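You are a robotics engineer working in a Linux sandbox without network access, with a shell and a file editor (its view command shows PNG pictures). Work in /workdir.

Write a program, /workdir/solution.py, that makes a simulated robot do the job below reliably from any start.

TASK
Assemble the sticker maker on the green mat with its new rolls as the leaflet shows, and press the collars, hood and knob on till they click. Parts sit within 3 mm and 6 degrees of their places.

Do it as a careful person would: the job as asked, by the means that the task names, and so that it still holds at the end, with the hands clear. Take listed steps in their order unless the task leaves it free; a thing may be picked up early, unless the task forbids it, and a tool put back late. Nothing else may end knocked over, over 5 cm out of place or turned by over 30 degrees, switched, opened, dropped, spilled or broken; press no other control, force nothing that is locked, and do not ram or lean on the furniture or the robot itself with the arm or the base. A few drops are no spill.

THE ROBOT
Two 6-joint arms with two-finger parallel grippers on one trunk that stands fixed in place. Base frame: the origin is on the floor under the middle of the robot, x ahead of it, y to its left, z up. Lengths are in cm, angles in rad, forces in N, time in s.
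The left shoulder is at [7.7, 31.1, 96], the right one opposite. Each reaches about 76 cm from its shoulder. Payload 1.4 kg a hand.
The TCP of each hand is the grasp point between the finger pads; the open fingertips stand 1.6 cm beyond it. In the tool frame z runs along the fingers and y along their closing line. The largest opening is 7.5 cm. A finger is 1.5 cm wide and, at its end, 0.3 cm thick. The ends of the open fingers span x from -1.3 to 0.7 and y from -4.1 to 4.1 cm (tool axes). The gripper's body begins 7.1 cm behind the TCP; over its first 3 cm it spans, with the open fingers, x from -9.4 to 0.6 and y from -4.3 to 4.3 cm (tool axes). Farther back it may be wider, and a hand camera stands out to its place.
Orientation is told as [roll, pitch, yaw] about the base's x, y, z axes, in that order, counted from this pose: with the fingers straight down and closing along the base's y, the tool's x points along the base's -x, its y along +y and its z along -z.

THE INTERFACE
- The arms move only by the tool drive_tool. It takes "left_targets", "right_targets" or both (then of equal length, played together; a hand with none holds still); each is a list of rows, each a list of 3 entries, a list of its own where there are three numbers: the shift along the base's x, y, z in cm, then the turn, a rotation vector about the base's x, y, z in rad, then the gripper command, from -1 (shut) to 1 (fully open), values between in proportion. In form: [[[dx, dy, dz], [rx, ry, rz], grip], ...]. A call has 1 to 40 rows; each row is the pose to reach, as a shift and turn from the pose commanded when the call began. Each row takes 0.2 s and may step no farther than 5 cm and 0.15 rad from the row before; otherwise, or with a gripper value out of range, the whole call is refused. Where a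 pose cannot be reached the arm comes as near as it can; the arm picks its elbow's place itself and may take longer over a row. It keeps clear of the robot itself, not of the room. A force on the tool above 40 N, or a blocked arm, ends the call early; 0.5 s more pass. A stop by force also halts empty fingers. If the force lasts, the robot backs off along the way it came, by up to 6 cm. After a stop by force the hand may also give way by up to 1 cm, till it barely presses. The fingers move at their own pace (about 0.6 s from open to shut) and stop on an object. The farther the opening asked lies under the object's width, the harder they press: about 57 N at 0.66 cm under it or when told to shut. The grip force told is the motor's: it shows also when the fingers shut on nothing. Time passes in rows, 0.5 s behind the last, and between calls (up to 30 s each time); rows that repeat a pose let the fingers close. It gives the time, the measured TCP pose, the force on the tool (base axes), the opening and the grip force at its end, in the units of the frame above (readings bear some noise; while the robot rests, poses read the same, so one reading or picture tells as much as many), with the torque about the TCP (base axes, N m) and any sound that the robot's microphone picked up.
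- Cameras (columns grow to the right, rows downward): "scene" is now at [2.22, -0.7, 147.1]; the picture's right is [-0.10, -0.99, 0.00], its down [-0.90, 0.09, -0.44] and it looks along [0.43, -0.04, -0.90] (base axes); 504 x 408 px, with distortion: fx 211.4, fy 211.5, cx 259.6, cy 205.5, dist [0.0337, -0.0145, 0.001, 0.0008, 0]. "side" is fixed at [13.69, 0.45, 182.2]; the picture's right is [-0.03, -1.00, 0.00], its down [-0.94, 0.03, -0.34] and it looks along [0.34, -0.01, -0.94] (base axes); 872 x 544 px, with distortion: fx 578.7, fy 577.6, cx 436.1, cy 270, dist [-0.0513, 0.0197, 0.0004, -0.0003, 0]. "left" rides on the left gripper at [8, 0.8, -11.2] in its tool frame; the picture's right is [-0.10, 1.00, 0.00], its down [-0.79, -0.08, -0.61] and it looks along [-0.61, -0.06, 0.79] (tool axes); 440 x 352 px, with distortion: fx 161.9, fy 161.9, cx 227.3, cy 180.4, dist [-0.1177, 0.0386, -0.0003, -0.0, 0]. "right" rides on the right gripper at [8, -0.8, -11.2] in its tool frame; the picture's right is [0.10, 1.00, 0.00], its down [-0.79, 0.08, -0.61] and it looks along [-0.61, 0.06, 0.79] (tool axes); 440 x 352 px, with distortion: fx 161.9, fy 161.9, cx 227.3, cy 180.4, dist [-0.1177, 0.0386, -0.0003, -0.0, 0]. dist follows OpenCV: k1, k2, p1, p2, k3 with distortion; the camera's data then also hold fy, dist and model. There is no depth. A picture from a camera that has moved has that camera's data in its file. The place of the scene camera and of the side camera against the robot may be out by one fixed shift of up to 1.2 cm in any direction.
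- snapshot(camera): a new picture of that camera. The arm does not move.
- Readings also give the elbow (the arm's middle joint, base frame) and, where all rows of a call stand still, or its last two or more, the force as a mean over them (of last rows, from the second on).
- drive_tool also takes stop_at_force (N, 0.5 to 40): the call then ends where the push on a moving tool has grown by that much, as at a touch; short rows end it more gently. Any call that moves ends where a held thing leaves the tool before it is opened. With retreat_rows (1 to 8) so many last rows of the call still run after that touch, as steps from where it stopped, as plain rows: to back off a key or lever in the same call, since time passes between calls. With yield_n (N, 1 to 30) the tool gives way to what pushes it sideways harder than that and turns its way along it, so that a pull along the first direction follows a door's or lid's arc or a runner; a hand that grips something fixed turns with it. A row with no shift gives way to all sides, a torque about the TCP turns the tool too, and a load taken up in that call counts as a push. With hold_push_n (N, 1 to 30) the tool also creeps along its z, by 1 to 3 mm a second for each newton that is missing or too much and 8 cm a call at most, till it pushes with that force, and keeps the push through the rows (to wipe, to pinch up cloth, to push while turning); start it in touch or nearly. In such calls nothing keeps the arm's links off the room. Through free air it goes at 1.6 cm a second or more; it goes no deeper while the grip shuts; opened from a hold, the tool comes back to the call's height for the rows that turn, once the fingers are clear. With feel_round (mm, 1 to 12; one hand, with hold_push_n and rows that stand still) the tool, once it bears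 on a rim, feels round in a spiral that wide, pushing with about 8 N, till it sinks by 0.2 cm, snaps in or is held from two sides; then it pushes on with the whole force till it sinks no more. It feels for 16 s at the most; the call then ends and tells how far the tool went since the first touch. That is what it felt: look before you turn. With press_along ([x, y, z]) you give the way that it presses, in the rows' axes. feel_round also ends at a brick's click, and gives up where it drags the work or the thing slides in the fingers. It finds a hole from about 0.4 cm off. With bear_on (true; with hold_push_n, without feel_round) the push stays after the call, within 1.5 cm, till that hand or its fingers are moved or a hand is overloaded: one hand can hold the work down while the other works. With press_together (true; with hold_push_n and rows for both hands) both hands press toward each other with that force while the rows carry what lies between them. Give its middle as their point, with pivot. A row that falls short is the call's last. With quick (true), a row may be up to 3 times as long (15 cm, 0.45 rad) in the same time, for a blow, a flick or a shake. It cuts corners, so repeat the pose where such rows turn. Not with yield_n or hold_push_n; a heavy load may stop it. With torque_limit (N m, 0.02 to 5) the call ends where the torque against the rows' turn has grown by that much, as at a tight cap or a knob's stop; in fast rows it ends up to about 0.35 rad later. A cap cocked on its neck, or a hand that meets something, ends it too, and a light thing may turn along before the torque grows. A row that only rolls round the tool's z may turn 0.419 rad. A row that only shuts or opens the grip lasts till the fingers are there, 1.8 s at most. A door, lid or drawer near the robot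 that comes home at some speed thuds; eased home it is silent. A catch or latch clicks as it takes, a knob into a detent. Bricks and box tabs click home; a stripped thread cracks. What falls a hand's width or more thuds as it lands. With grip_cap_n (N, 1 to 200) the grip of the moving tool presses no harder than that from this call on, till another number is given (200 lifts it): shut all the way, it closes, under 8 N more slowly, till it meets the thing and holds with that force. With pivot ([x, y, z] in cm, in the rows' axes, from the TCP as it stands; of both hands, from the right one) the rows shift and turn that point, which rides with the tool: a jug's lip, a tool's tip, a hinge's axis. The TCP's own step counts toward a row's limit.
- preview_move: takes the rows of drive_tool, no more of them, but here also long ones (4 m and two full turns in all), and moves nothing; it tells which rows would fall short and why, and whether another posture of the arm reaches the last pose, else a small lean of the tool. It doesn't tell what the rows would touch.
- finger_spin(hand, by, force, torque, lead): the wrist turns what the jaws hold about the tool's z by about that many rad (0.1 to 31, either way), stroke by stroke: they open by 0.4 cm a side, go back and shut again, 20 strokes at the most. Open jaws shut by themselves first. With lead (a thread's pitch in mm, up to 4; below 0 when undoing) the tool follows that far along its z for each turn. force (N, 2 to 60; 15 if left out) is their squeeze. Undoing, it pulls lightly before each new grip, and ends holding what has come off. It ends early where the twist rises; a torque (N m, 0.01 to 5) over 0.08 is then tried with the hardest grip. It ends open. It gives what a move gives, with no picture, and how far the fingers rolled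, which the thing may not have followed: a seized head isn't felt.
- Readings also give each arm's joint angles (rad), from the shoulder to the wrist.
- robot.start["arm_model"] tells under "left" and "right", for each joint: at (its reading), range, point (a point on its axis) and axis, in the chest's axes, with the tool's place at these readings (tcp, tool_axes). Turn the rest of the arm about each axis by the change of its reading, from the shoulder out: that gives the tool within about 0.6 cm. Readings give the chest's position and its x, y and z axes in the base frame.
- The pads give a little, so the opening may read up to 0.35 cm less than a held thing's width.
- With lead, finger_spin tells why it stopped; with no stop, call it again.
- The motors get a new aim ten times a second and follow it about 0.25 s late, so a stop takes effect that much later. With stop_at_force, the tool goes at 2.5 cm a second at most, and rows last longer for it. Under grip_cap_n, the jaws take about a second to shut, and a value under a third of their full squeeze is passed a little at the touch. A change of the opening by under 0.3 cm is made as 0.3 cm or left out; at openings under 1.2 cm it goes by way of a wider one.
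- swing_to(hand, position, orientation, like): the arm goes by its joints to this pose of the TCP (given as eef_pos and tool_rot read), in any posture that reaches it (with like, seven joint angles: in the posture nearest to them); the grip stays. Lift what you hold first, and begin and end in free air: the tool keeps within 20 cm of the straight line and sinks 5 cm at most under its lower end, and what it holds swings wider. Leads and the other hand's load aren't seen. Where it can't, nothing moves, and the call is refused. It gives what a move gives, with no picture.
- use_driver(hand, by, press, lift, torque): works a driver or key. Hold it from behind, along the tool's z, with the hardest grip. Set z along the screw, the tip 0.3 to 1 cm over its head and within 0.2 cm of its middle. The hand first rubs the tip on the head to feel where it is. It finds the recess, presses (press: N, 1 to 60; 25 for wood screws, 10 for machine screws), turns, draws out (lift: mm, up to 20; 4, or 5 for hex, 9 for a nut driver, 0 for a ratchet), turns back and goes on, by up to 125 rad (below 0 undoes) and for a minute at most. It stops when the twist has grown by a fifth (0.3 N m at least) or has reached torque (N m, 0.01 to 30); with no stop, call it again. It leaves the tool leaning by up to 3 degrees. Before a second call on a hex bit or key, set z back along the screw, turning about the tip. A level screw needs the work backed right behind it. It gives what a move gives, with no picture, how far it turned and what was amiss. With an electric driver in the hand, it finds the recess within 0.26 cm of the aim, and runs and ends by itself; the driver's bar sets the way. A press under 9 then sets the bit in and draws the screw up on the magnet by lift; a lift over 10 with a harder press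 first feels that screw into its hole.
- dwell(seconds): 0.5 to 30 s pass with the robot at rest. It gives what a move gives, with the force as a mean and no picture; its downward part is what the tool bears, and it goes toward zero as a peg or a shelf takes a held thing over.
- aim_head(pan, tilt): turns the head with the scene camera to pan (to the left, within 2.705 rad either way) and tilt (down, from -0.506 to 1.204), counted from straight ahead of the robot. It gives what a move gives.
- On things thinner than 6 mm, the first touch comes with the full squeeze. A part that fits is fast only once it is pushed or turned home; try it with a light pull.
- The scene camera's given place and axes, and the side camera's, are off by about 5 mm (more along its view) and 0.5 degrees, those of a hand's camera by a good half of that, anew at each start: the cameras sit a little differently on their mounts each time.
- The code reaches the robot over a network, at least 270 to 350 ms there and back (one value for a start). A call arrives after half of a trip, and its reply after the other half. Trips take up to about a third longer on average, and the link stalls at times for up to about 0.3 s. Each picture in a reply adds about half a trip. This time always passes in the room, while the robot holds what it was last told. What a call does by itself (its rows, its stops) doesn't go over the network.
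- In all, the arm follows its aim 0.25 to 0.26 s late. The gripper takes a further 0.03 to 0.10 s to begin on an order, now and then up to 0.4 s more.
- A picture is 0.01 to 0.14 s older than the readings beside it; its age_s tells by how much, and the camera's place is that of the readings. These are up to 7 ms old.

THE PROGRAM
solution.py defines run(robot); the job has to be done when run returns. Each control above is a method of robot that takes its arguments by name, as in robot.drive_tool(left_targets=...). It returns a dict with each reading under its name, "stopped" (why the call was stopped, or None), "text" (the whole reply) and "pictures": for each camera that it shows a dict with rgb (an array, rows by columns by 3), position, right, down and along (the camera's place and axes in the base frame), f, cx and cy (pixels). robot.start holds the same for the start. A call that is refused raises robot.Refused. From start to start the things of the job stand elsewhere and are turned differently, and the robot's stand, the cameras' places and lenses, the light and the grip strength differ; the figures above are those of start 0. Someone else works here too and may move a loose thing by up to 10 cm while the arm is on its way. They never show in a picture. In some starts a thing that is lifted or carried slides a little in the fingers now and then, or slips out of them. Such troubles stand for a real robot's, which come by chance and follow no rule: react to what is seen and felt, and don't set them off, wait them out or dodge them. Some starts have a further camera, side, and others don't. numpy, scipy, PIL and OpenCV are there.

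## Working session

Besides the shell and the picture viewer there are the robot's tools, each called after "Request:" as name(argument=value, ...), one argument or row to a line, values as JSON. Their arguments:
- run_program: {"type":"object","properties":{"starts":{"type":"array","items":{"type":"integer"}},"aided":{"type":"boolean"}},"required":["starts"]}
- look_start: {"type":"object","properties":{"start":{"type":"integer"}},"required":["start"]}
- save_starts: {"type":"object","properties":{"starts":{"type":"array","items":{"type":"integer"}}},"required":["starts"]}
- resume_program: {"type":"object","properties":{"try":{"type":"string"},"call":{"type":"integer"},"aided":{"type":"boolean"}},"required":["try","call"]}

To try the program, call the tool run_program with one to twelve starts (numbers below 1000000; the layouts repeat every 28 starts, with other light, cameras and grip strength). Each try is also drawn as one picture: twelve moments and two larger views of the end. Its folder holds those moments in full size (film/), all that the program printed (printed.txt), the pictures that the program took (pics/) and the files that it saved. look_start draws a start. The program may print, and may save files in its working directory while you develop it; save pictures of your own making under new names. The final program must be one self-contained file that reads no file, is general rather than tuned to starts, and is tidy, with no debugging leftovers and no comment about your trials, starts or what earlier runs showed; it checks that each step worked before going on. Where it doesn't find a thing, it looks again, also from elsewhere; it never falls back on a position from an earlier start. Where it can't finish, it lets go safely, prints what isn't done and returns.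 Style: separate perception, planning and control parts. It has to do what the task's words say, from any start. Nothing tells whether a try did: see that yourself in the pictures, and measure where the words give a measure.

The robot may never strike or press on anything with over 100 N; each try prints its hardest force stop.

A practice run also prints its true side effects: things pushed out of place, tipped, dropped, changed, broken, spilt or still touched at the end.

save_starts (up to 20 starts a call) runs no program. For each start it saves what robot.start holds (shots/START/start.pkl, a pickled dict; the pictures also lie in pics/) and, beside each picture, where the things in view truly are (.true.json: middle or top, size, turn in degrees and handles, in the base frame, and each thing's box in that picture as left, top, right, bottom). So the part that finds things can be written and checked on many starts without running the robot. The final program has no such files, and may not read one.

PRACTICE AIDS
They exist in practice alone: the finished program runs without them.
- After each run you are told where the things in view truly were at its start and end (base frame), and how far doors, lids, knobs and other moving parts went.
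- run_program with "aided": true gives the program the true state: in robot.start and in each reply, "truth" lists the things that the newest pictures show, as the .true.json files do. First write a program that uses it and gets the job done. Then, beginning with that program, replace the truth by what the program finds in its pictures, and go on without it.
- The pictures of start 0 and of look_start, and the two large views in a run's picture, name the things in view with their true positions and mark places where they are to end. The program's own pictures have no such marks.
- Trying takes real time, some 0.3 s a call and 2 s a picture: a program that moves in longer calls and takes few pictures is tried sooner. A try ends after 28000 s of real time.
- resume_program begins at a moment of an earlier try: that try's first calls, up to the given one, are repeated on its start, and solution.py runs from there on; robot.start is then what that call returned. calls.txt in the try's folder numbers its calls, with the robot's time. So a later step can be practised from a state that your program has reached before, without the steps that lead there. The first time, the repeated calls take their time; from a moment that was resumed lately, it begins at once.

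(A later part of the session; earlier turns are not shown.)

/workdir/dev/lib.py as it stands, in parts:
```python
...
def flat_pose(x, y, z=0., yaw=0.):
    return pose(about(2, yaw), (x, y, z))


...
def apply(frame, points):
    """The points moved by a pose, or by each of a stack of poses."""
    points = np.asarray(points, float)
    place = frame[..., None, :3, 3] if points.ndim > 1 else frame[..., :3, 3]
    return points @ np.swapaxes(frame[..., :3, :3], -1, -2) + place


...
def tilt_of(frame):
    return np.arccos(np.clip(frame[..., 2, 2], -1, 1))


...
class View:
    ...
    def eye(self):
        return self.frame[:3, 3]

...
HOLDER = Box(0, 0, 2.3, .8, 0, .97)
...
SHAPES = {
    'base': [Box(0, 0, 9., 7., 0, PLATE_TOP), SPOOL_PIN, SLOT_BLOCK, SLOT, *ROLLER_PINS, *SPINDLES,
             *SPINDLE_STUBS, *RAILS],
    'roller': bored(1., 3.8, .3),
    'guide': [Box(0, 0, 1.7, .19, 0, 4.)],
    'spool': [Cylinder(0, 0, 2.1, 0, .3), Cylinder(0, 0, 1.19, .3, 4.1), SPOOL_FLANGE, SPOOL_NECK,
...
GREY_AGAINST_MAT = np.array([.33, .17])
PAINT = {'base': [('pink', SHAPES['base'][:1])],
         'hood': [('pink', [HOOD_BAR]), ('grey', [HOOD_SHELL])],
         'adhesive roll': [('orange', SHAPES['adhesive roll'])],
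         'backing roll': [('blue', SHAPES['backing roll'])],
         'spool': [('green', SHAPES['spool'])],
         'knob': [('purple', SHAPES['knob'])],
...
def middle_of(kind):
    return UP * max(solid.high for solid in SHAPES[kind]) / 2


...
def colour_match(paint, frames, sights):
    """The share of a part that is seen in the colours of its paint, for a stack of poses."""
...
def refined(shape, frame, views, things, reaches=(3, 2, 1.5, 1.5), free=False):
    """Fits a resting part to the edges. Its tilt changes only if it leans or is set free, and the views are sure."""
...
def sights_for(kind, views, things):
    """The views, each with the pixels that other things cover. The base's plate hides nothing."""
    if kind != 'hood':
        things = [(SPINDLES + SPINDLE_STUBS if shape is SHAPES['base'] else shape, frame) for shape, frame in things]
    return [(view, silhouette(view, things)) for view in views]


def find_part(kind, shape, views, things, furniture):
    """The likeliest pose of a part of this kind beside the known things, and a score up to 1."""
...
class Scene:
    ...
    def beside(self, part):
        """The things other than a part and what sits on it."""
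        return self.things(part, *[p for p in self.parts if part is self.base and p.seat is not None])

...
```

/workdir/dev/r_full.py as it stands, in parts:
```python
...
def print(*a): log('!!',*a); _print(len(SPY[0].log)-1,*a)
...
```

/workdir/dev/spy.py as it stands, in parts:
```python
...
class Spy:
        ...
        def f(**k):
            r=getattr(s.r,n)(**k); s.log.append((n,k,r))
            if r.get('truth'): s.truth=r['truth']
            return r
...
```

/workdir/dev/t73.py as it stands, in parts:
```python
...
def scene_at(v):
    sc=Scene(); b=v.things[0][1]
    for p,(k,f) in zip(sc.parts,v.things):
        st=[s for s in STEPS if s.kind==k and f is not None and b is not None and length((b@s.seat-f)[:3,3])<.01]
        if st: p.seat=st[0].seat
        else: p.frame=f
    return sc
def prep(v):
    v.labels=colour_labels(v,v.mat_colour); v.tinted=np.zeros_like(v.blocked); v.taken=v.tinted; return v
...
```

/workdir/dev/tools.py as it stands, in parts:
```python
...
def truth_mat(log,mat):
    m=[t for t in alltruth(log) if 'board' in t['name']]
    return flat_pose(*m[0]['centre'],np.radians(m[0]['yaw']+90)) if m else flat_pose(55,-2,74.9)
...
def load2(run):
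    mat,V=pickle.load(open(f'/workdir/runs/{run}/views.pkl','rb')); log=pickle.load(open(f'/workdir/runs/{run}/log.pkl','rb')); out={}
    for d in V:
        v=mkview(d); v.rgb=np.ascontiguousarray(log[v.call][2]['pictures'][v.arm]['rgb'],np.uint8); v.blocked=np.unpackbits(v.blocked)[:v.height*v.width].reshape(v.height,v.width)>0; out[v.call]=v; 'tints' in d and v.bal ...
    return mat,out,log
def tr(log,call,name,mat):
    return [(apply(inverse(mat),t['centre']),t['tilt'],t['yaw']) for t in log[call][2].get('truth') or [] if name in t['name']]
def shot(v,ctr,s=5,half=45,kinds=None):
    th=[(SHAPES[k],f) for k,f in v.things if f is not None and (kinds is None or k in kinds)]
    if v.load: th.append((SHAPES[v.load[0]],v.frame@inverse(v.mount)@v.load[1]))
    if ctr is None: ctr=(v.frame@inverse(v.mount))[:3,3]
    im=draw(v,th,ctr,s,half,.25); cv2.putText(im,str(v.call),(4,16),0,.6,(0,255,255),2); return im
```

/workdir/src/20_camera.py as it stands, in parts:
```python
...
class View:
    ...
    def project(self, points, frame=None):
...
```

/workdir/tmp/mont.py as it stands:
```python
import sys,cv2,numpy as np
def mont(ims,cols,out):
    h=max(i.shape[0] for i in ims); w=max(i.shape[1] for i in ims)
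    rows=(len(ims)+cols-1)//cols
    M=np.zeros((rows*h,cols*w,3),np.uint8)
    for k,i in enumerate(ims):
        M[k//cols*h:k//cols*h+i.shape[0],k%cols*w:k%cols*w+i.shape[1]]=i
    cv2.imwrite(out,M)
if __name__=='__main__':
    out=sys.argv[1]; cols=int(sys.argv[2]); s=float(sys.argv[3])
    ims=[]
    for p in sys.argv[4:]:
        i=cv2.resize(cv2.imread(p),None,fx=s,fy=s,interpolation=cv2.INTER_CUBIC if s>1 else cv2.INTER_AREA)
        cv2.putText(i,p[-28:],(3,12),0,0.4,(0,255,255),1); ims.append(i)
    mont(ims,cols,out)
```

```bash
cd /workdir/dev; cat r_drop.py; cat tools.py; cat t73.py | head -60; ls ../runs/052_start1061 ../runs/052_start1061/pics | head -40; sed -n 88,130p ../runs/052_start1061/calls.txt | cut -c1-120
```

```text
import time as _time, traceback, io, builtins
KIND={'sticker maker base':'base','adhesive roll':'adhesive roll','pinch roller':'roller','backing paper roll':'backing roll','take-up spool':'spool','exit guide':'guide','retaining collar':'collar','clear hood':'hood','winding knob':'knob'}
LOG=open('log.txt','w',buffering=1); _print=builtins.print; SPY=[None]; MAT=[None]
def log(*a): _print('%4d'%(len(SPY[0].log)-1),*a,file=LOG)
def print(*a): log('!!',*a); _print(len(SPY[0].log)-1,*a)
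def mm(t): return '[%s | %s]'%(' '.join('%.1f'%x for x in t[:3]*10),' '.join('%.1f'%x for x in np.degrees(t[3:])))
def desc(T): return 'y%.0f p%.0f'%(np.degrees(np.arctan2(-T[0,1],T[1,1])),np.degrees(np.arcsin(-T[2,0])))
def terr(kind,frame):
    T=SPY[0].log[-1][2].get('truth') or []
    for n,k,r in SPY[0].log:
        if MAT[0] is not None: break
        for t in r.get('truth') or []:
            if 'board' in t['name']: MAT[0]=flat_pose(*t['centre'],np.radians(t['yaw']+90))
    if MAT[0] is None: return ''
    c=apply(frame,middle_of(kind)); o=[(apply(inverse(MAT[0]),t['centre'])-c,t['tilt']) for t in T if KIND.get(t['name'])==kind]
    if not o: return 'T?'
    d,tl=min(o,key=lambda x:length(x[0])); return 'T(%s t%.0f/%.0f)'%(' '.join('%.1f'%x for x in d*10),tl,np.degrees(tilt_of(frame)))
class Stop(BaseException): pass
class Dev(Assembler):
    def note(s,tag,*f):
        if tag=='inhand': log('   inhand',f[0] if f[0].any() else '','w%.2f'%s.arm.width,terr(f[1].part.kind,s.tool_in(f[2])@f[1].frame),'' if f[2].on_grid else 'OFFGRID')
        elif tag in('refit','seated'): log('  ',tag,f[0].kind,mm(f[1]),'%.2f n%d'%(f[2].support,f[2].count),terr(f[0].kind,f[2].frame) if f[0].kind!='base' else '','' if f[3].on_grid else 'OFFGRID',*[[float(x) for x in y] for y in f[4:]])
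        elif tag=='leg': l=f[1]; log('LEG',f[0].kind,l.arm.name,'c%.1f w%.1f'%(l.cost,l.hold.width),'take',desc(l.take@l.hold.frame),l.take[:2,3],'t%.0f'%np.degrees(tilt_of(l.take)),'put',desc(l.put@l.hold.frame),l.put[:2,3],'t%.0f'%np.degrees(tilt_of(l.put)),'' if l.last else 'relay')
        elif tag=='press': r=SPY[0].log[-1][2]; log('   press',*f,r[s.arm.name+'_wrist_force'])
        else: log('  ',tag,*[mm(x) if np.shape(x)==(6,) else x for x in f])
    def look(s):
        if len(SPY[0].log)>1000: raise Stop()
        return Assembler.look(s)
VIEWS=[]; ME=[]; _look=Arm.look
def spy_look(arm,glass):
    v=_look(arm,glass); s=ME[0]
    VIEWS.append(dict(v.__dict__,rgb=None,labels=None,tinted=None,taken=None,blocked=np.packbits(v.blocked),call=len(SPY[0].log)-1,arm=arm.name,mount=arm.mount,mat_colour=arm.mat_colour,tints=[np.median(arm.tints or [MAT_TINT],0)],width_=arm.width,load=s.load and (s.load.part.kind,s.load.frame),things=[(p.kind,s.scene.frame_of(p)) for p in s.scene.parts])); return v
Arm.look=spy_look
def run(robot):
    SPY[0]=robot=Spy(robot); t0=_time.process_time(); a=Dev(robot); ME.append(a)
    try:
        for stage in (a.assemble, lambda: a.persist(a.withdraw)):
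            try: stage()
            except Impasse as e: print('Cannot go on:',e)
        print('LEFT',[st.kind for st in STEPS if not a.scene.fitted(st)])
    except (Exception,Stop): print(traceback.format_exc()[-900:])
    finally:
        log('cpu %.0f'%(_time.process_time()-t0))
        for i,(n,k,r) in enumerate(robot.log):
            if n=='dwell': log('dwell',i)
            if n=='drive_tool' and 'reach' in r['text']: log('short',i,[l[:100] for l in r['text'].split('\n') if 'reach' in l])
        robot.save(); pickle.dump((inverse(a.arms[0].model.from_base),VIEWS),open('views.pkl','wb'))

DROPS=[]; _drive=Arm.drive; _run=run
def drop_drive(arm,twists):
    s=ME[0]
    if arm.load and len(twists)>14 and arm.load.part.kind in DROPS and not arm.load.tries:
        DROPS.remove(arm.load.part.kind); k=RNG.integers(4,8); g=float(np.clip(2*(arm.width+1.2)/FULL_OPENING-1,-1,1))
        rows=[[list(map(float,t[:3])),list(map(float,t[3:])),-1. if i<k else g] for i,t in enumerate(twists[:k+3])]
        arm.take(arm.robot.drive_tool(**{arm.name+'_targets':rows})); print('TEST DROP',arm.load.part.kind,arm.pose[:3,3].round())
        _drive(arm,[np.zeros(6)]); raise Stopped('test')
    _drive(arm,twists)
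Arm.drive=drop_drive
def run(robot):
    global RNG
    RNG=np.random.default_rng(int(abs(sum(robot.start['left_eef_pos']))*100))
    DROPS.extend(RNG.choice(['roller','guide','spool','adhesive roll','backing roll','collar','hood','knob','guide','spool','knob','hood'],2,replace=False))
    _run(robot)
import pickle,glob,sys,os,time
sys.path.insert(0,'/workdir/tmp'); sys.path.insert(0,'/workdir/dev')
from lib import *
from mont import mont
np.set_printoptions(precision=2,suppress=True,linewidth=170)
KIND={'sticker maker base':'base','adhesive roll':'adhesive roll','pinch roller':'roller','backing paper roll':'backing roll','take-up spool':'spool','exit guide':'guide','retaining collar':'collar','clear hood':'hood','winding knob':'knob'}
def mkview(d):
    v=View.__new__(View); v.__dict__.update(d); return v
def load(run):
    mat,V=pickle.load(open(f'/workdir/runs/{run}/views.pkl','rb')); log=pickle.load(open(f'/workdir/runs/{run}/log.pkl','rb'))
    return mat,[mkview(d) for d in V],log
def alltruth(log):
    out=[]
    for n,k,r in log[::-1]:
        for t in r.get('truth') or []:
            if not any(o['name']==t['name'] and (length(np.array(o['centre'])-t['centre'])<1 or KIND.get(t['name']) not in('roller','collar')) for o in out): out.append(t)
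    return out
def draw(v,things,ctr,s=5,half=45,step=.12,col=(255,255,0)):
    c=np.round(v.project(np.array(ctr,float))).astype(int)-half
    im=cv2.warpAffine(np.ascontiguousarray(v.rgb[...,::-1]),np.array([[s,0,-c[0]*s],[0,s,-c[1]*s]],float),(2*half*s,2*half*s),flags=cv2.INTER_CUBIC)
    for shape,M in things:
        eye=apply(inverse(M),v.eye); P,_=edge_points(shape,eye,step); P=P[~hides(shape,P,eye)]
        for p in (v.project(apply(M,P))-c)*s:
            if abs(p).max()<5000: cv2.circle(im,tuple(np.round(p).astype(int)),0,col,1)
    return im
RUNS=['010_start1','010_start9']+['011_start%d'%s for s in (0,4,5,12,13,14,15,17,18,20,25,27)]
def truth_mat(log,mat):
    m=[t for t in alltruth(log) if 'board' in t['name']]
    return flat_pose(*m[0]['centre'],np.radians(m[0]['yaw']+90)) if m else flat_pose(55,-2,74.9)
def truth_things(log,mat):
    Mt=truth_mat(log,mat); out=[]
    for t in alltruth(log):
        if t['name'] in KIND: out.append((KIND[t['name']],apply(inverse(Mt),t['centre']),np.radians(t['yaw'])-yaw_of(Mt),t['tilt']))
    return out
def load2(run):
    mat,V=pickle.load(open(f'/workdir/runs/{run}/views.pkl','rb')); log=pickle.load(open(f'/workdir/runs/{run}/log.pkl','rb')); out={}
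    for d in V:
        v=mkview(d); v.rgb=np.ascontiguousarray(log[v.call][2]['pictures'][v.arm]['rgb'],np.uint8); v.blocked=np.unpackbits(v.blocked)[:v.height*v.width].reshape(v.height,v.width)>0; out[v.call]=v; 'tints' in d and v.balance(d['tints'])
    return mat,out,log
def tr(log,call,name,mat):
    return [(apply(inverse(mat),t['centre']),t['tilt'],t['yaw']) for t in log[call][2].get('truth') or [] if name in t['name']]
def shot(v,ctr,s=5,half=45,kinds=None):
    th=[(SHAPES[k],f) for k,f in v.things if f is not None and (kinds is None or k in kinds)]
    if v.load: th.append((SHAPES[v.load[0]],v.frame@inverse(v.mount)@v.load[1]))
    if ctr is None: ctr=(v.frame@inverse(v.mount))[:3,3]
    im=draw(v,th,ctr,s,half,.25); cv2.putText(im,str(v.call),(4,16),0,.6,(0,255,255),2); return im
from tools import *
def scene_at(v):
    sc=Scene(); b=v.things[0][1]
    for p,(k,f) in zip(sc.parts,v.things):
        st=[s for s in STEPS if s.kind==k and f is not None and b is not None and length((b@s.seat-f)[:3,3])<.01]
        if st: p.seat=st[0].seat
        else: p.frame=f
    return sc
def prep(v):
    v.labels=colour_labels(v,v.mat_colour); v.tinted=np.zeros_like(v.blocked); v.taken=v.tinted; return v
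if __name__=='__main__':
  for d in sorted(glob.glob('/workdir/runs/04[0-4]_*')):
    run=os.path.basename(d); L=open(d+'/log.txt').read().split('\n')
    legs=[int(l.split()[0]) for l in L if 'LEG guide' in l and ' t90 put' in l]
    if not legs: continue
    mat,V,log=load2(run); Mt=truth_mat(log,mat)
    for c in legs:
        vs=[prep(V[k]) for k in V if c-13<=k<=c and V[k].on_grid and not V[k].load]
        if not vs: continue
        sc=scene_at(vs[-1]); g=sc.parts[2]; old=g.frame; g.frame=None
        f,s=find_part('guide',SHAPES['guide'],vs,sc.beside(g),[([HOLDER],flat_pose(100,0))])
        T=[t for k in range(c-13,c+3) for t in tr(log,k,'guide',Mt)]
        print(run,c,len(vs),'score %.2f'%s,f is not None and ((apply(f,middle_of('guide'))-T[-1][0])*10,np.degrees(tilt_of(f)).round(),np.degrees(np.arctan2(f[1,2],f[0,2])).round()),old is not None and np.degrees(np.arctan2(old[1,2],old[0,2])).round())
../runs/052_start1061:
calls.txt
film
film.png
log.pkl
log.txt
pics
printed.txt
solution.py
views.pkl

../runs/052_start1061/pics:
000_left.json
000_left.png
000_right.json
000_right.png
000_scene.json
000_scene.png
000_side.json
000_side.png
004_scene.json
004_scene.png
007_left.json
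007_left.png
009_left.json
009_left.png
012_left.json
012_left.png
015_left.json
015_left.png
017_left.json
017_left.png
020_left.json
020_left.png
022_left.json
022_left.png
027_right.json
027_right.png
030_right.json
030_right.png
88 204.0 s snapshot
89 206.1 s dwell
90 206.4 s snapshot
91 215.5 s drive_tool
92 218.0 s drive_tool
93 219.2 s drive_tool
94 220.7 s drive_tool
95 228.6 s drive_tool
96 230.1 s drive_tool
97 235.1 s drive_tool
98 235.5 s snapshot
99 239.0 s drive_tool
100 239.4 s snapshot
101 242.9 s drive_tool
102 243.2 s snapshot
103 249.2 s drive_tool
104 255.5 s drive_tool
105 255.9 s snapshot
106 259.4 s drive_tool
107 259.8 s snapshot
108 263.3 s drive_tool
109 263.6 s snapshot
110 270.9 s drive_tool
111 276.5 s drive_tool
112 276.9 s snapshot
113 281.6 s drive_tool
114 282.0 s snapshot
115 286.7 s drive_tool
116 287.1 s snapshot
117 294.1 s drive_tool
118 294.4 s snapshot
119 297.9 s drive_tool
120 298.3 s snapshot
121 301.8 s drive_tool
122 302.1 s snapshot
123 307.9 s drive_tool
124 314.2 s drive_tool
125 314.6 s snapshot
126 318.1 s drive_tool
127 318.5 s snapshot
128 322.0 s drive_tool
129 322.4 s snapshot
130 329.9 s drive_tool
```

```bash
cd /workdir/dev; cat > ta.py <<'E'
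from t73 import *
run='052_start1061'
mat,V,log=load2(run); Mt=truth_mat(log,mat)
for c in sorted(V):
    if 90<c<330 and c%1==0:
        v=V[c]; print(c,v.arm,v.on_grid,v.eye.round(),[ (k,f[:3,3].round(1),round(np.degrees(tilt_of(f)))) if f is not None else (k,None) for k,f in v.things if k=='roller'])
print(tr(log,120,'roller',Mt),tr(log,100,'roller',Mt))
E
python ta.py | sed 's/array//g' | awk 'NR<42 || NR>76'
```

```text
98 left True [-15.  16.  26.] [('roller', ([-1.9, 29.2, -0. ]), 0), ('roller', None)]
100 left True [-20.  14.  25.] [('roller', ([-1.9, 29.2, -0. ]), 0), ('roller', None)]
102 left True [-20.   8.  26.] [('roller', ([-1.9, 29.2, -0. ]), 0), ('roller', None)]
105 right True [-26.   7.  23.] [('roller', ([-1.9, 29.2, -0. ]), 0), ('roller', None)]
107 right True [-21.   0.  24.] [('roller', ([-1.9, 29.2, -0. ]), 0), ('roller', None)]
109 right True [-13.  -3.  24.] [('roller', ([-1.9, 29.2, -0. ]), 0), ('roller', None)]
112 left True [-16.  17.  21.] [('roller', ([-1.9, 29.2, -0. ]), 0), ('roller', ([-12.6,   9.8,   1. ]), 90)]
114 left True [-19.  14.  20.] [('roller', ([-1.9, 29.2, -0. ]), 0), ('roller', ([-12.6,   9.8,   1. ]), 90)]
116 left True [-20.  10.  20.] [('roller', ([-1.9, 29.2, -0. ]), 0), ('roller', ([-12.6,   9.8,   1. ]), 90)]
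118 left True [-17.  18.  25.] [('roller', ([-1.9, 29.2, -0. ]), 0), ('roller', None)]
120 left True [-21.  15.  26.] [('roller', ([-1.9, 29.2, -0. ]), 0), ('roller', None)]
122 left True [-22.  10.  26.] [('roller', ([-1.9, 29.2, -0. ]), 0), ('roller', None)]
125 right True [-28.   9.  23.] [('roller', ([-1.9, 29.2, -0. ]), 0), ('roller', None)]
127 right True [-22.   2.  24.] [('roller', ([-1.9, 29.2, -0. ]), 0), ('roller', None)]
129 right True [-14.  -1.  24.] [('roller', ([-1.9, 29.2, -0. ]), 0), ('roller', None)]
132 left True [-16.  17.  21.] [('roller', ([-1.9, 29.2, -0. ]), 0), ('roller', ([-12.7,   9.9,   1. ]), 90)]
134 left True [-19.  14.  20.] [('roller', ([-1.9, 29.2, -0. ]), 0), ('roller', ([-12.7,   9.9,   1. ]), 90)]
136 left True [-20.  10.  20.] [('roller', ([-1.9, 29.2, -0. ]), 0), ('roller', ([-12.7,   9.9,   1. ]), 90)]
138 left True [-17.  18.  25.] [('roller', ([-1.9, 29.2, -0. ]), 0), ('roller', None)]
140 left True [-21.  15.  26.] [('roller', ([-1.9, 29.2, -0. ]), 0), ('roller', None)]
142 left True [-22.  10.  26.] [('roller', ([-1.9, 29.2, -0. ]), 0), ('roller', None)]
145 right True [-28.   9.  23.] [('roller', ([-1.9, 29.2, -0. ]), 0), ('roller', None)]
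147 right True [-22.   2.  24.] [('roller', ([-1.9, 29.2, -0. ]), 0), ('roller', None)]
149 right True [-14.  -1.  24.] [('roller', ([-1.9, 29.2, -0. ]), 0), ('roller', None)]
152 left True [-16.  17.  21.] [('roller', ([-1.9, 29.2, -0. ]), 0), ('roller', ([-12.6,   9.9,   1. ]), 90)]
154 left True [-19.  14.  20.] [('roller', ([-1.9, 29.2, -0. ]), 0), ('roller', ([-12.6,   9.9,   1. ]), 90)]
156 left True [-20.  10.  20.] [('roller', ([-1.9, 29.2, -0. ]), 0), ('roller', ([-12.6,   9.9,   1. ]), 90)]
158 left True [-17.  18.  25.] [('roller', ([-1.9, 29.2, -0. ]), 0), ('roller', None)]
160 left True [-21.  15.  26.] [('roller', ([-1.9, 29.2, -0. ]), 0), ('roller', None)]
162 left True [-22.  10.  26.] [('roller', ([-1.9, 29.2, -0. ]), 0), ('roller', None)]
165 right True [-28.   8.  23.] [('roller', ([-1.9, 29.2, -0. ]), 0), ('roller', None)]
167 right True [-22.   2.  24.] [('roller', ([-1.9, 29.2, -0. ]), 0), ('roller', None)]
169 right True [-14.  -1.  24.] [('roller', ([-1.9, 29.2, -0. ]), 0), ('roller', None)]
172 left True [-16.  17.  21.] [('roller', ([-1.9, 29.2, -0. ]), 0), ('roller', ([-12.6,   9.9,   1. ]), 90)]
174 left True [-19.  14.  20.] [('roller', ([-1.9, 29.2, -0. ]), 0), ('roller', ([-12.6,   9.9,   1. ]), 90)]
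176 left True [-20.  10.  20.] [('roller', ([-1.9, 29.2, -0. ]), 0), ('roller', ([-12.6,   9.9,   1. ]), 90)]
178 left True [-17.  18.  25.] [('roller', ([-1.9, 29.2, -0. ]), 0), ('roller', None)]
180 left True [-21.  15.  26.] [('roller', ([-1.9, 29.2, -0. ]), 0), ('roller', None)]
182 left True [-22.  10.  26.] [('roller', ([-1.9, 29.2, -0. ]), 0), ('roller', None)]
185 right True [-28.   9.  23.] [('roller', ([-1.9, 29.2, -0. ]), 0), ('roller', None)]
187 right True [-23.   2.  24.] [('roller', ([-1.9, 29.2, -0. ]), 0), ('roller', None)]
267 right True [-22.   1.  24.] [('roller', ([-1.9, 29.2, -0. ]), 0), ('roller', None)]
269 right True [-14.  -1.  24.] [('roller', ([-1.9, 29.2, -0. ]), 0), ('roller', None)]
272 left True [-20.  31.  25.] [('roller', ([-1.9, 29.2, -0. ]), 0), ('roller', None)]
274 left True [-10.  36.  23.] [('roller', ([-1.9, 29.2, -0. ]), 0), ('roller', None)]
276 left True [-4. 30. 18.] [('roller', ([-1.9, 29.2, -0. ]), 0), ('roller', None)]
278 left True [-5. 21. 17.] [('roller', ([-1.9, 29.2, -0. ]), 0), ('roller', None)]
280 left True [-5. 12. 17.] [('roller', ([-1.9, 29.2, -0. ]), 0), ('roller', None)]
282 left True [-14.  12.  20.] [('roller', ([-1.9, 29.2, -0. ]), 0), ('roller', None)]
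284 left True [-18.  21.  25.] [('roller', ([-1.9, 29.2, -0. ]), 0), ('roller', None)]
286 left True [-19.   8.  24.] [('roller', ([-1.9, 29.2, -0. ]), 0), ('roller', None)]
289 right True [-20. -31.  25.] [('roller', ([-1.9, 29.2, -0. ]), 0), ('roller', None)]
291 right True [-10. -36.  24.] [('roller', ([-1.9, 29.2, -0. ]), 0), ('roller', None)]
293 right True [ -5. -30.  19.] [('roller', ([-1.9, 29.2, -0. ]), 0), ('roller', None)]
295 right True [ -3. -21.  20.] [('roller', ([-1.9, 29.2, -0. ]), 0), ('roller', None)]
297 right True [ -4. -11.  18.] [('roller', ([-1.9, 29.2, -0. ]), 0), ('roller', None)]
299 right True [-13. -12.  22.] [('roller', ([-1.9, 29.2, -0. ]), 0), ('roller', None)]
301 right True [-18. -21.  25.] [('roller', ([-1.9, 29.2, -0. ]), 0), ('roller', None)]
303 right True [-18.  -5.  25.] [('roller', ([-1.9, 29.2, -0. ]), 0), ('roller', None)]
306 left True [-14.  27.  25.] [('roller', ([-1.9, 29.2, -0. ]), 0), ('roller', None)]
308 left True [-9. 27. 20.] [('roller', ([-1.9, 29.2, -0. ]), 0), ('roller', None)]
310 left True [-4. 20. 23.] [('roller', ([-1.9, 29.2, -0. ]), 0), ('roller', None)]
312 left True [-5. 27. 22.] [('roller', ([-1.9, 29.2, -0. ]), 0), ('roller', None)]
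314 left True [-9. 14. 18.] [('roller', ([-1.9, 29.2, -0. ]), 0), ('roller', None)]
316 left True [-19.   9.  23.] [('roller', ([-1.9, 29.2, -0. ]), 0), ('roller', None)]
318 left True [-4. 17. 20.] [('roller', ([-1.9, 29.2, -0. ]), 0), ('roller', None)]
320 left True [-16.  17.  20.] [('roller', ([-1.9, 29.2, -0. ]), 0), ('roller', ([-12.5,  10.1,   1. ]), 90)]
322 left True [-19.  14.  20.] [('roller', ([-1.9, 29.2, -0. ]), 0), ('roller', ([-12.5,  10.1,   1. ]), 90)]
324 left True [-20.  10.  20.] [('roller', ([-1.9, 29.2, -0. ]), 0), ('roller', ([-12.5,  10.1,   1. ]), 90)]
326 left True [-17.  18.  25.] [('roller', ([-1.9, 29.2, -0. ]), 0), ('roller', None)]
328 left True [-21.  15.  26.] [('roller', ([-1.9, 29.2, -0. ]), 0), ('roller', None)]
[(([-14.1 ,  11.06,   1.  ]), 90, -125.0), (([-1.71, 29.17,  1.9 ]), 0, -25.0)] [(([-14.1 ,  11.06,   1.  ]), 90, -125.0), (([-1.71, 29.17,  1.9 ]), 0, -25.0)]
```

```bash
cd /workdir/dev; cat > ta.py <<'E'
from t73 import *
run='052_start1061'
mat,V,log=load2(run); Mt=truth_mat(log,mat)
ims=[shot(V[c],[-14,11,1],4,45,['roller','base']) for c in (100,107,112,114,116,109)]
cv2.imwrite('/workdir/tmp/a.png',np.vstack([np.hstack(ims[:3]),np.hstack(ims[3:])]))
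for rng in ((98,110),(98,117),(112,117)):
    vs=[prep(V[k]) for k in V if rng[0]<=k<rng[1]]
    sc=scene_at(V[100]); p=sc.parts[-1]
    f,s=find_part('roller',SHAPES['roller'],vs,sc.beside(p),[([HOLDER],flat_pose(100,0))])
    print(rng,s,f is not None and (apply(f,middle_of('roller')),f[:3,2]))
print([(k,f[:3,3]) for k,f in V[100].things if f is not None])
E
python ta.py | sed 's/array//g'
```

```text
(98, 110) 0.4489833121743041 (([-14.21,  10.92,   1.  ]), ([ 0.82, -0.57,  0.  ]))
(98, 117) 0.3750577495032503 (([-14.12,  11.1 ,   1.  ]), ([ 0.86, -0.51,  0.  ]))
(112, 117) 0.3573480266783792 (([-14.22,  10.92,   1.  ]), ([ 0.81, -0.58,  0.  ]))
[('base', ([ 1.1 , -0.35,  0.  ])), ('hood', ([ -3.33, -23.8 ,  -0.  ])), ('guide', ([-10.49,  -5.99,  -0.  ])), ('adhesive roll', ([ 7.02, 30.62,  0.06])), ('backing roll', ([ 4.33, 14.72,  0.  ])), ('spool', ([-10.89,  28.02,   0.  ])), ('knob', ([-15.67,  -1.54,  -0.  ])), ('collar', ([-13.38,  16.9 ,  -0.  ])), ('collar', ([ -8.68, -10.12,   0.  ])), ('roller', ([-1.87, 29.22, -0.  ]))]
```

View /workdir/tmp/a.png

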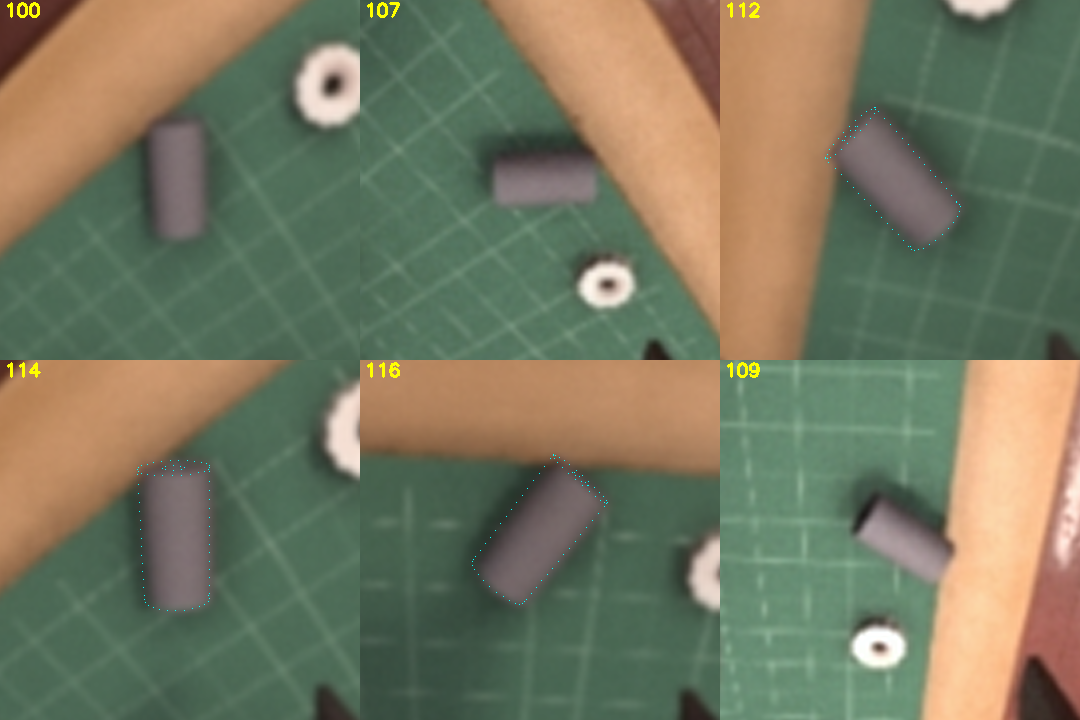

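```bash
cd /workdir/dev; cat > ta.py <<'E'
from t73 import *
run='052_start1061'
mat,V,log=load2(run); Mt=truth_mat(log,mat)
vs=[prep(V[k]) for k in V if 98<=k<117]
sc=scene_at(V[100]); p=sc.parts[-1]
f,s=find_part('roller',SHAPES['roller'],vs,sc.beside(p),[([HOLDER],flat_pose(100,0))])
ims=[]
for v in vs:
    fit=refined(SHAPES['roller'],f,[v],sc.beside(p))
    sg=sights_for('roller',[v],sc.beside(p))
    uv=np.round(v.project(apply(f,middle_of('roller')))).astype(int)
    px=v.rgb[uv[1]-1:uv[1]+2,uv[0]-1:uv[0]+2].reshape(-1,3).mean(0)
    light=np.log(px+10)-np.log(v.mat_colour+10); rb=light[[0,2]]-light[1]-GREY_AGAINST_MAT
    print(v.call,v.arm,'sup %.2f n%d'%(fit.support,fit.count),'match %.2f'%colour_match(PAINT['roller'],f[None],sg)[0],px,v.mat_colour,rb,light.mean().round(2))
E
python ta.py | sed 's/array//g'; sed -n 1,323p ../src/20_camera.py | grep -n "" | sed -n 1,150p | cut -d: -f2-
```

```text
98 left sup 0.44 n53 match 0.94 [134.33 119.   119.78] [ 83. 113.  91.] [0.06 0.03] 0.25
100 left sup 0.46 n55 match 0.95 [127.56 113.22 115.  ] [ 78. 106.  86.] [0.06 0.03] 0.26
102 left sup 0.52 n52 match 0.92 [132.56 117.33 119.56] [75. 99. 81.] [0.03 0.03] 0.34
105 right sup 0.51 n53 match 0.74 [149.44 132.67 136.11] [ 82. 107.  88.] [0.02 0.03] 0.38
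107 right sup 0.57 n38 match 0.73 [131.11 116.33 119.67] [72. 95. 78.] [0.03 0.03] 0.37
109 right sup 0.59 n48 match 0.78 [161.67 144.89 147.22] [ 93. 123. 101.] [0.03 0.03] 0.34
112 left sup 0.41 n62 match 0.95 [128.22 113.44 114.89] [ 79. 107.  87.] [0.06 0.03] 0.25
114 left sup 0.42 n63 match 0.95 [126.   112.56 113.67] [ 78. 106.  86.] [0.05 0.03] 0.25
116 left sup 0.40 n62 match 0.94 [117.   103.11 103.67] [65. 87. 71.] [0.04 0.02] 0.34

# =============================================================================================
# Perception: cameras
# =============================================================================================

MAT_HALF = np.array([16., 33.])
MAT_THICKNESS = 0.9
MAT_HEIGHT = 74.9
MAT_TINT = np.array([.74, 1., .82])  # its red, green and blue in neutral light
GRID_STEP = 2.
GRID_ORIGIN = np.array([0., 1.])
FULL_OPENING = 7.5

# A finger's outline as its own camera sees it (tool frame, y outward from the pad).
FINGER_BACK = np.array([[.72, .243, 1.22], [.69, .435, .32], [.66, .596, -.48],
                        [.66, .746, -1.28], [.66, 1.298, -2.58], [.64, 1.865, -3.88]])
FINGER_SLANT = np.array([[-.726, .012, 1.12], [-1.663, .016, .12], [-2.685, .079, -1.08],
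                         [-3.642, .153, -2.08], [-4.575, .225, -3.08]])
FINGER_TIP = np.array([.564, .13, 1.6])
# Cross sections of a finger: z, least x, greatest x, thickness.
FINGER_SECTIONS = np.array([[1.6, -.45, .6, .2], [.3, -1.5, .7, .45], [-1.3, -2.9, .7, .78],
                            [-3.1, -4.7, .7, 1.6], [-4.3, -7., .7, 2.1], [-5., -9.5, .7, 2.4],
                            [-6.6, -9.7, .8, 2.6]])


def sample(image, uv):
    """Bilinear samples of a float image."""
    x = np.clip(uv[..., 0], 0, image.shape[1] - 1.001)
    y = np.clip(uv[..., 1], 0, image.shape[0] - 1.001)
    i, j = y.astype(int), x.astype(int)
    a, b = y - i, x - j
    if image.ndim == 3:
        a, b = a[..., None], b[..., None]
    return ((image[i, j] * (1 - b) + image[i, j + 1] * b) * (1 - a)
            + (image[i + 1, j] * (1 - b) + image[i + 1, j + 1] * b) * a)


def profiles(image, uv, normals, reach):
    """The image's change along each normal, at half-pixel offsets up to the reach."""
    offsets = np.arange(-reach - 1, reach + 1.01, .5)
    line = uv[:, None] + normals[:, None] * offsets[:, None]
    along = .6 * (normals[:, ::-1] * [1, -1])[:, None]
    values = (sample(image, line - along) + sample(image, line) + sample(image, line + along)) / 3
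    return offsets[1:-1], values[:, 2:] - values[:, :-2]


def best_peaks(offsets, strength, preference=1.):
    """Sub-pixel place and height of the best local maximum in each row."""
    middle = strength[:, 1:-1]
    is_peak = (middle >= strength[:, :-2]) & (middle > strength[:, 2:]) & (middle > 0)
    k = np.argmax(middle * is_peak * preference, 1) + 1
    rows = np.arange(len(k))
    a, b, c = strength[rows, k - 1], strength[rows, k], strength[rows, k + 1]
    fine = np.clip(.25 * (a - c) / np.minimum(a - 2 * b + c, -1e-6), -.5, .5)
    return offsets[k] + fine, b * is_peak.any(1)


class View:
    """A picture, its lens and the pose of its camera."""

    def __init__(self, picture):
        self.rgb = np.ascontiguousarray(picture['rgb'], np.uint8)
        self.height, self.width = self.rgb.shape[:2]
        self.focal = np.array([picture['f'], picture.get('fy', picture['f'])], float)
        self.centre = np.array([picture['cx'], picture['cy']], float)
        self.dist = np.array(picture.get('dist', np.zeros(5)), float)
        u, _, v = np.linalg.svd(np.array([picture[k] for k in ('right', 'down', 'along')]).T)
        self.told = pose(u @ v, picture['position'])
        self.frame = self.told
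        self.blocked = np.zeros((self.height, self.width), bool)
        self.taken = self.tinted = self.blocked.copy()  # where parts are; where the clear hood alone is
        self.on_grid = False

    @property
    def eye(self):
        return self.frame[:3, 3]

    def project(self, points, frame=None):
        frame = self.frame if frame is None else frame
        local = (points - frame[:3, 3]) @ frame[:3, :3]
        depth = np.maximum(local[..., 2], 1e-2)
        x, y = local[..., 0] / depth, local[..., 1] / depth
        r2 = np.minimum(x * x + y * y, 6.)
        k1, k2, p1, p2, k3 = self.dist
        gain = 1 + r2 * (k1 + r2 * (k2 + r2 * k3))
        bent = np.stack([x * gain + 2 * p1 * x * y + p2 * (r2 + 2 * x * x),
                         y * gain + p1 * (r2 + 2 * y * y) + 2 * p2 * x * y], -1)
        return bent * self.focal + self.centre

    def rays(self, uv):
        """Directions of pixels in the camera's own frame."""
        lens = np.array([[self.focal[0], 0, self.centre[0]], [0, self.focal[1], self.centre[1]],
                         [0, 0, 1]])
        flat = cv2.undistortPointsIter(np.asarray(uv, float).reshape(-1, 1, 2), lens, self.dist,
                                       None, None, (3, 30, 1e-7))[:, 0]
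        return np.c_[flat, np.ones(len(flat))]

    def on_plane(self, uv, z):
        rays = self.rays(uv) @ self.frame[:3, :3].T
        return self.eye + rays * ((z - self.eye[2]) / np.minimum(rays[:, 2], -1e-3))[:, None]

    def shows(self, uv, border=4):
        """Which pixels lie in the picture and are not covered by the hand."""
        inside = (uv >= border).all(-1) & (uv < [self.width - border, self.height - border]).all(-1)
        spots = np.where(inside[..., None], uv + .5, 0).astype(int)
        return inside & ~self.blocked[spots[..., 1], spots[..., 0]]

    def balance(self, tints):
        """Takes out the camera's colour cast, given the tints in which it has shown the mat."""
        gains = np.clip(MAT_TINT / np.median(tints or [MAT_TINT], 0), .6, 1.6)
        self.rgb = np.clip(self.rgb * gains + .5, 0, 255).astype(np.uint8)

    def block_hand(self, mount, opening):
        """Marks the pixels that the camera's own gripper covers."""
        mask = np.zeros(self.blocked.shape, np.uint8)
        solids = [[(x, y, z) for x in (-9., .9) for y in (-4.3, 0, 4.3) for z in (-6.5, -8.5)]]
        for sign in (-1, 1):
            for pair in zip(FINGER_SECTIONS[:-1], FINGER_SECTIONS[1:]):
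                solids.append([(x, sign * (opening / 2 + y), z) for z, low, high, thick in pair
                               for x in (low, high) for y in (0, thick)])
        for solid in solids:
            uv = np.clip(self.project(np.array(solid), mount), -2000, 2000)
            cv2.fillConvexPoly(mask, cv2.convexHull(np.round(uv).astype(np.int32)), 1)
        mask[int(self.project(np.array([1., 0, -7.5]), mount)[1]):, 80:-80] = 1
        self.blocked = cv2.dilate(mask, np.ones((3, 3), np.uint8)) > 0

    def block_trunk(self):
        """Marks the pixels that the robot's trunk covers."""
        rows, columns = np.mgrid[0:self.height:4, 0:self.width:4]
        rays = self.rays(np.c_[columns.ravel(), rows.ravel()]) @ self.told[:3, :3].T
        x, _, z = self.told[:3, 3]
        crossing = x + rays[:, 0] * min(TRUNK_TOP - z, 0) / np.minimum(rays[:, 2], -1e-3)
        hidden = (crossing < TRUNK_FRONT + .8).reshape(rows.shape)
        self.blocked |= hidden.repeat(4, 0).repeat(4, 1)[:self.height, :self.width]


def finger_outline(opening):
    """Points on both fingers' outlines, with the outline's direction and its outward side."""
    rows = [np.r_[FINGER_TIP, 0, 1, 0, 0, 0, 1]] * 3
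    for line, outward in ((FINGER_BACK, 1), (FINGER_SLANT, -1)):
        for a, b in zip(line[:-1], line[1:]):
            rows += [np.r_[a + (b - a) * t, b - a, 0, outward, 0] for t in (.17, .5, .83)]
    rows = np.array(rows).reshape(-1, 3, 3)
    rows[:, 0, 1] += opening / 2
    return np.swapaxes(np.r_[rows, rows * [1, -1, 1]], 0, 1)


def fit_mount(told, views, opening):
    """The camera's true pose on its gripper, from the dark outline of the open fingers."""
    points, tangents, outward = finger_outline(opening)
```

```bash
cd /workdir/src; sed -n 75,200p 30_shapes.py; grep -n "def look" -A42 60_arm.py
```

```text
        x, y, z = local[near].T
        for solid in solids:
            above = np.maximum(z - solid.high, solid.low - z)
            if isinstance(solid, Cylinder):
                beside = np.hypot(x - solid.x, y - solid.y) - solid.radius
            else:
                beside = outside(abs(x - solid.x) - solid.half_x, abs(y - solid.y) - solid.half_y)
            nearest[near] = np.minimum(nearest[near], outside(beside, above))
    return nearest.reshape(points.shape[:-1])


def outside(a, b):
    """Signed distance to a corner, from the signed distances to its two faces."""
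    return np.hypot(np.maximum(a, 0), np.maximum(b, 0)) + np.minimum(np.maximum(a, b), 0)


def edge_points(shape, eye, step):
    """Points on a shape's edges and outline as seen from the eye, and the edges' directions."""
    points, directions = [], []

    def add_line(start, end):
        count = int(length(end - start) / step)
        points.append(start + np.outer((np.arange(count) + .5) / max(count, 1), end - start))
        directions.append(np.tile(unit(end - start), (count, 1)))

    for solid in shape:
        foot, rise = np.array([solid.x, solid.y, solid.low]), UP * (solid.high - solid.low)
        if isinstance(solid, Cylinder):
            angles = np.linspace(0, 2 * np.pi, max(8, int(2 * np.pi * solid.radius / step)), endpoint=False)
            spokes = about(2, angles)
            for z in {solid.low, solid.high}:
                points.append(spokes[..., 0] * solid.radius + [solid.x, solid.y, z])
                directions.append(spokes[..., 1])
            sight = eye - foot
            spread = np.arccos(min(solid.radius / max(length(sight[:2]), 1e-6), 1))
            for angle in np.arctan2(sight[1], sight[0]) + np.array([-spread, spread]):
                start = foot + about(2, angle)[:, 0] * solid.radius
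                add_line(start, start + rise)
        else:
            corners = foot + np.array([[1, 1, 0], [1, -1, 0], [-1, -1, 0], [-1, 1, 0]]) * [solid.half_x, solid.half_y, 0]
            for start, end in zip(corners, np.roll(corners, 1, 0)):
                add_line(start, start + rise)
                for z in {0, rise[2]}:
                    add_line(start + UP * z, end + UP * z)
    return np.vstack(points), np.vstack(directions)


def hides(shape, points, eye, inset=.03):
    """Which points lie behind the shape as seen from the eye, all in the shape's frame."""
    far = length(eye - points)
    way = (eye - points) / far[:, None]
    way = np.where(abs(way) < 1e-9, 1e-9, way)
    hidden = np.zeros(len(points), bool)
    for solid in shape:
        if solid.high == solid.low:
            continue
        span = (np.array([solid.low + inset, solid.high - inset]) - points[:, 2:]) / way[:, 2:]
        enter, leave, offset = span.min(1), span.max(1), points[:, :2] - solid[:2]
        if isinstance(solid, Cylinder):
            a, b = (way[:, :2] ** 2).sum(1), (offset * way[:, :2]).sum(1)
            root = b * b - a * ((offset ** 2).sum(1) - (solid.radius - inset) ** 2)
            half = np.sqrt(np.maximum(root, 0))
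            enter = np.maximum(enter, (-b - half) / a)
            leave = np.where(root > 0, np.minimum(leave, (-b + half) / a), -1)
        else:
            for k in (0, 1):
                span = (np.array([-1, 1]) * (solid[2 + k] - inset) - offset[:, k:k + 1]) / way[:, k:k + 1]
                enter, leave = np.maximum(enter, span.min(1)), np.minimum(leave, span.max(1))
        hidden |= (leave > np.maximum(enter, 0)) & (enter < far)
    return hidden


def covered(points, eye, others, inset=-.1):
    """Which points are hidden by any of the other things, given as (shape, pose)."""
    hidden = np.zeros(len(points), bool)
    for shape, frame in others:
        back = inverse(frame)
        hidden |= hides(shape, apply(back, points), apply(back, eye), inset)
    return hidden


Fit = namedtuple('Fit', 'frame support count spread')
ON_MAT = np.array([1., 1., .01, .002, .002, .3])
ANY_POSE = np.array([1., 1., 1., .4, .4, .3])


def fit_edges(shape, frame, views, doubt=ON_MAT, others=(), reaches=(3, 2, 1.5, 1.5), step=.25):
    """Refines a pose so that the shape's edges lie on edges in the views.

    The doubt tells how far the pose may shift and turn. The support is the share of the
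    visible edge points that lie on an edge in the end.
    """
    start, prior = frame, np.diag(1 / np.asarray(doubt) ** 2)
    for reach in reaches:
        jacs, misses, weights = [], [], []
        for view in views:
            eye = apply(inverse(frame), view.eye)
            local, along = edge_points(shape, eye, step)
            world = apply(frame, local)
            uv = view.project(world)
            seen = view.shows(uv) & ((world - view.eye) @ view.frame[:3, 2] > 3)
            seen[seen] = ~hides(shape, local[seen], eye) & ~covered(world[seen], view.eye, others)
            if seen.sum() < 4:
                continue
            world, uv = world[seen], uv[seen]
            tangents = (view.project(world + .02 * along[seen] @ frame[:3, :3].T) - uv) / .02
            normals = unit(tangents)[:, ::-1] * [1, -1]
            offsets, change = profiles(view.rgb.astype(np.float32), uv, normals, reach)
            miss, height = best_peaks(offsets, length(change), np.exp(-.85 * (offsets[1:-1] / reach) ** 2))
            slope = np.array([((view.project(world + .01 * e) - uv) * normals).sum(1) for e in np.eye(3)]).T / .01
            jacs.append(np.c_[slope, np.cross(world - frame[:3, 3], slope)])
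            misses.append(miss)
            weights.append(np.c_[np.clip((height - 3) / 22, 0, 1), np.minimum(length(tangents) * step / 2, 1)])
        if not jacs:
            return Fit(frame, 0., 0, np.asarray(doubt, float))
        jac, miss, (clear, share) = np.vstack(jacs), np.concatenate(misses), np.vstack(weights).T
        twist, gone = np.zeros(6), twist_between(start, frame)
        for scale in (.6, .45, .3, .3, .3):
            left = miss - jac @ twist
            trust = 6 * clear * share / (1 + (left / (scale * reach)) ** 2)
            information = jac.T @ (jac * trust[:, None]) + prior
            twist = np.linalg.solve(information, jac.T @ (trust * miss) - prior @ gone)
        frame = twisted(frame, twist)
    support = np.average(np.sqrt(clear) * np.exp(-(left / .7) ** 2), weights=share)
    return Fit(frame, support, share.sum(), np.sqrt(np.diag(np.linalg.inv(information))))

253:    def look(self, things):
254-        """A picture, placed by the grid if it can be. One that surprises is taken again after a rest."""
255-        def surprises(fit):
256-            return length((fit.frame @ inverse(self.mount) - self.pose)[:3, 3]) > 2.2 * doubt
257-
258-        doubt = self.model.doubt(self.read)
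259-        view, fit = self.snapshot(doubt, things)
260-        if not fit or surprises(fit):
261-            self.take(self.robot.dwell(seconds=1.))
262-            view, fit = self.snapshot(max(doubt, .4), things)
263-        if fit and (fit.share > .8 or not surprises(fit)):
264-            spread = np.repeat([.02 + length(fit.spread[:3]), .001 + length(fit.spread[3:])], 3)
265-            self.model.learn(self.read, fit.frame @ inverse(self.mount), spread)
266-            view.frame, view.on_grid = fit.frame, True
267-        green = mat_and_wood(cv2.medianBlur(view.rgb, 3))[0] & ~view.blocked
268-        if green.sum() > 1500 or self.mat_colour is None:
269-            self.mat_colour = np.median(view.rgb[green], 0) if green.any() else np.array([90., 125, 100])
270-        view.labels = colour_labels(view, self.mat_colour)
271-        return view
```

```bash
cd /workdir/dev; grep -n "LEG\|!!" ../runs/052_start1027/log.txt | cut -d: -f2- | sed 's/  */ /g' | cut -c1-150
```

```text
 32 LEG base right c7.1 w2.7 take y33 p38 [8.04 1.2 ] t0 put y33 p38 [-4. 8.] t0 
 62 LEG adhesive roll left c9.7 w5.0 take y-111 p-4 [ 8.81 33.51] t18 put y-90 p-20 [-10. 20.] t0 relay
 86 LEG roller left c4.7 w2.0 take y-34 p15 [-15.56 12.4 ] t0 put y-37 p15 [-3.52 9.67] t0 
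 88 !! The base is no longer where it was.
 97 !! Note: the base has been moved.
 112 LEG roller left c5.6 w2.0 take y-40 p30 [-12.03 9.94] t0 put y-36 p30 [4.03 5.11] t0 
 142 LEG roller left c6.6 w2.0 take y-13 p36 [12.66 25.44] t1 put y-56 p35 [5.19 3.39] t0 
 188 LEG guide left c7.2 w3.4 take y0 p45 [-10.48 -6. ] t0 put y-56 p45 [9.14 5.44] t0 
 204 !! TEST DROP guide [-5. -4. 13.]
 205 !! Note: test.
 205 !! Note: the guide slipped out of the fingers.
 220 LEG guide right c27.9 w3.4 take y-3 p46 [-5.01 -6.07] t90 put y150 p-44 [-12. 10.] t0 relay
 246 LEG guide left c7.1 w3.4 take y-30 p45 [-12.16 9.92] t0 put y-56 p45 [9.14 5.44] t0 
 396 !! Note: the guide does not go onto its place.
 528 !! Note: the guide does not go onto its place.
 666 !! Note: the guide does not go onto its place.
 675 !! The guide is no longer where it was.
 675 !! Note: the guide has been moved.
 688 LEG guide right c28.6 w3.4 take y-27 p46 [-12.54 10.2 ] t90 put y150 p-44 [-12. 10.] t0 relay
 725 LEG guide right c7.8 w0.4 take y60 p45 [-12.16 9.96] t0 put y35 p45 [9.12 5.5 ] t0 
 773 !! The guide has slid in the fingers.
 785 LEG spool left c5.4 w4.2 take y-8 p30 [ 2.94 25.33] t0 put y-26 p30 [6.22 9.52] t0 
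 811 LEG adhesive roll left c4.7 w5.0 take y-20 p20 [-10.05 19.96] t0 put y-36 p20 [-2.4 3.51] t0 
 857 LEG backing roll left c5.6 w5.0 take y-40 p35 [-10.17 29.12] t0 put y-36 p35 [ 1.25 -1.95] t0 
 898 LEG collar left c5.1 w2.4 take y-5 p20 [-4.58 30.74] t0 put y-36 p20 [-2.47 3.56] t0 
 923 LEG collar left c9.2 w2.4 take y-19 p35 [ 3.23 19.43] t0 put y-66 p35 [ 1.21 -1.92] t0 
 960 LEG hood right c7.9 w1.3 take y-15 p30 [ 3.92 -22.59] t0 put y34 p30 [3.51 3.66] t0 
 994 LEG knob left c7.9 w3.3 take y-53 p30 [-14.77 -5.92] t0 put y-36 p30 [6.15 9.41] t0 
1003 !! Traceback (most recent call last):
```

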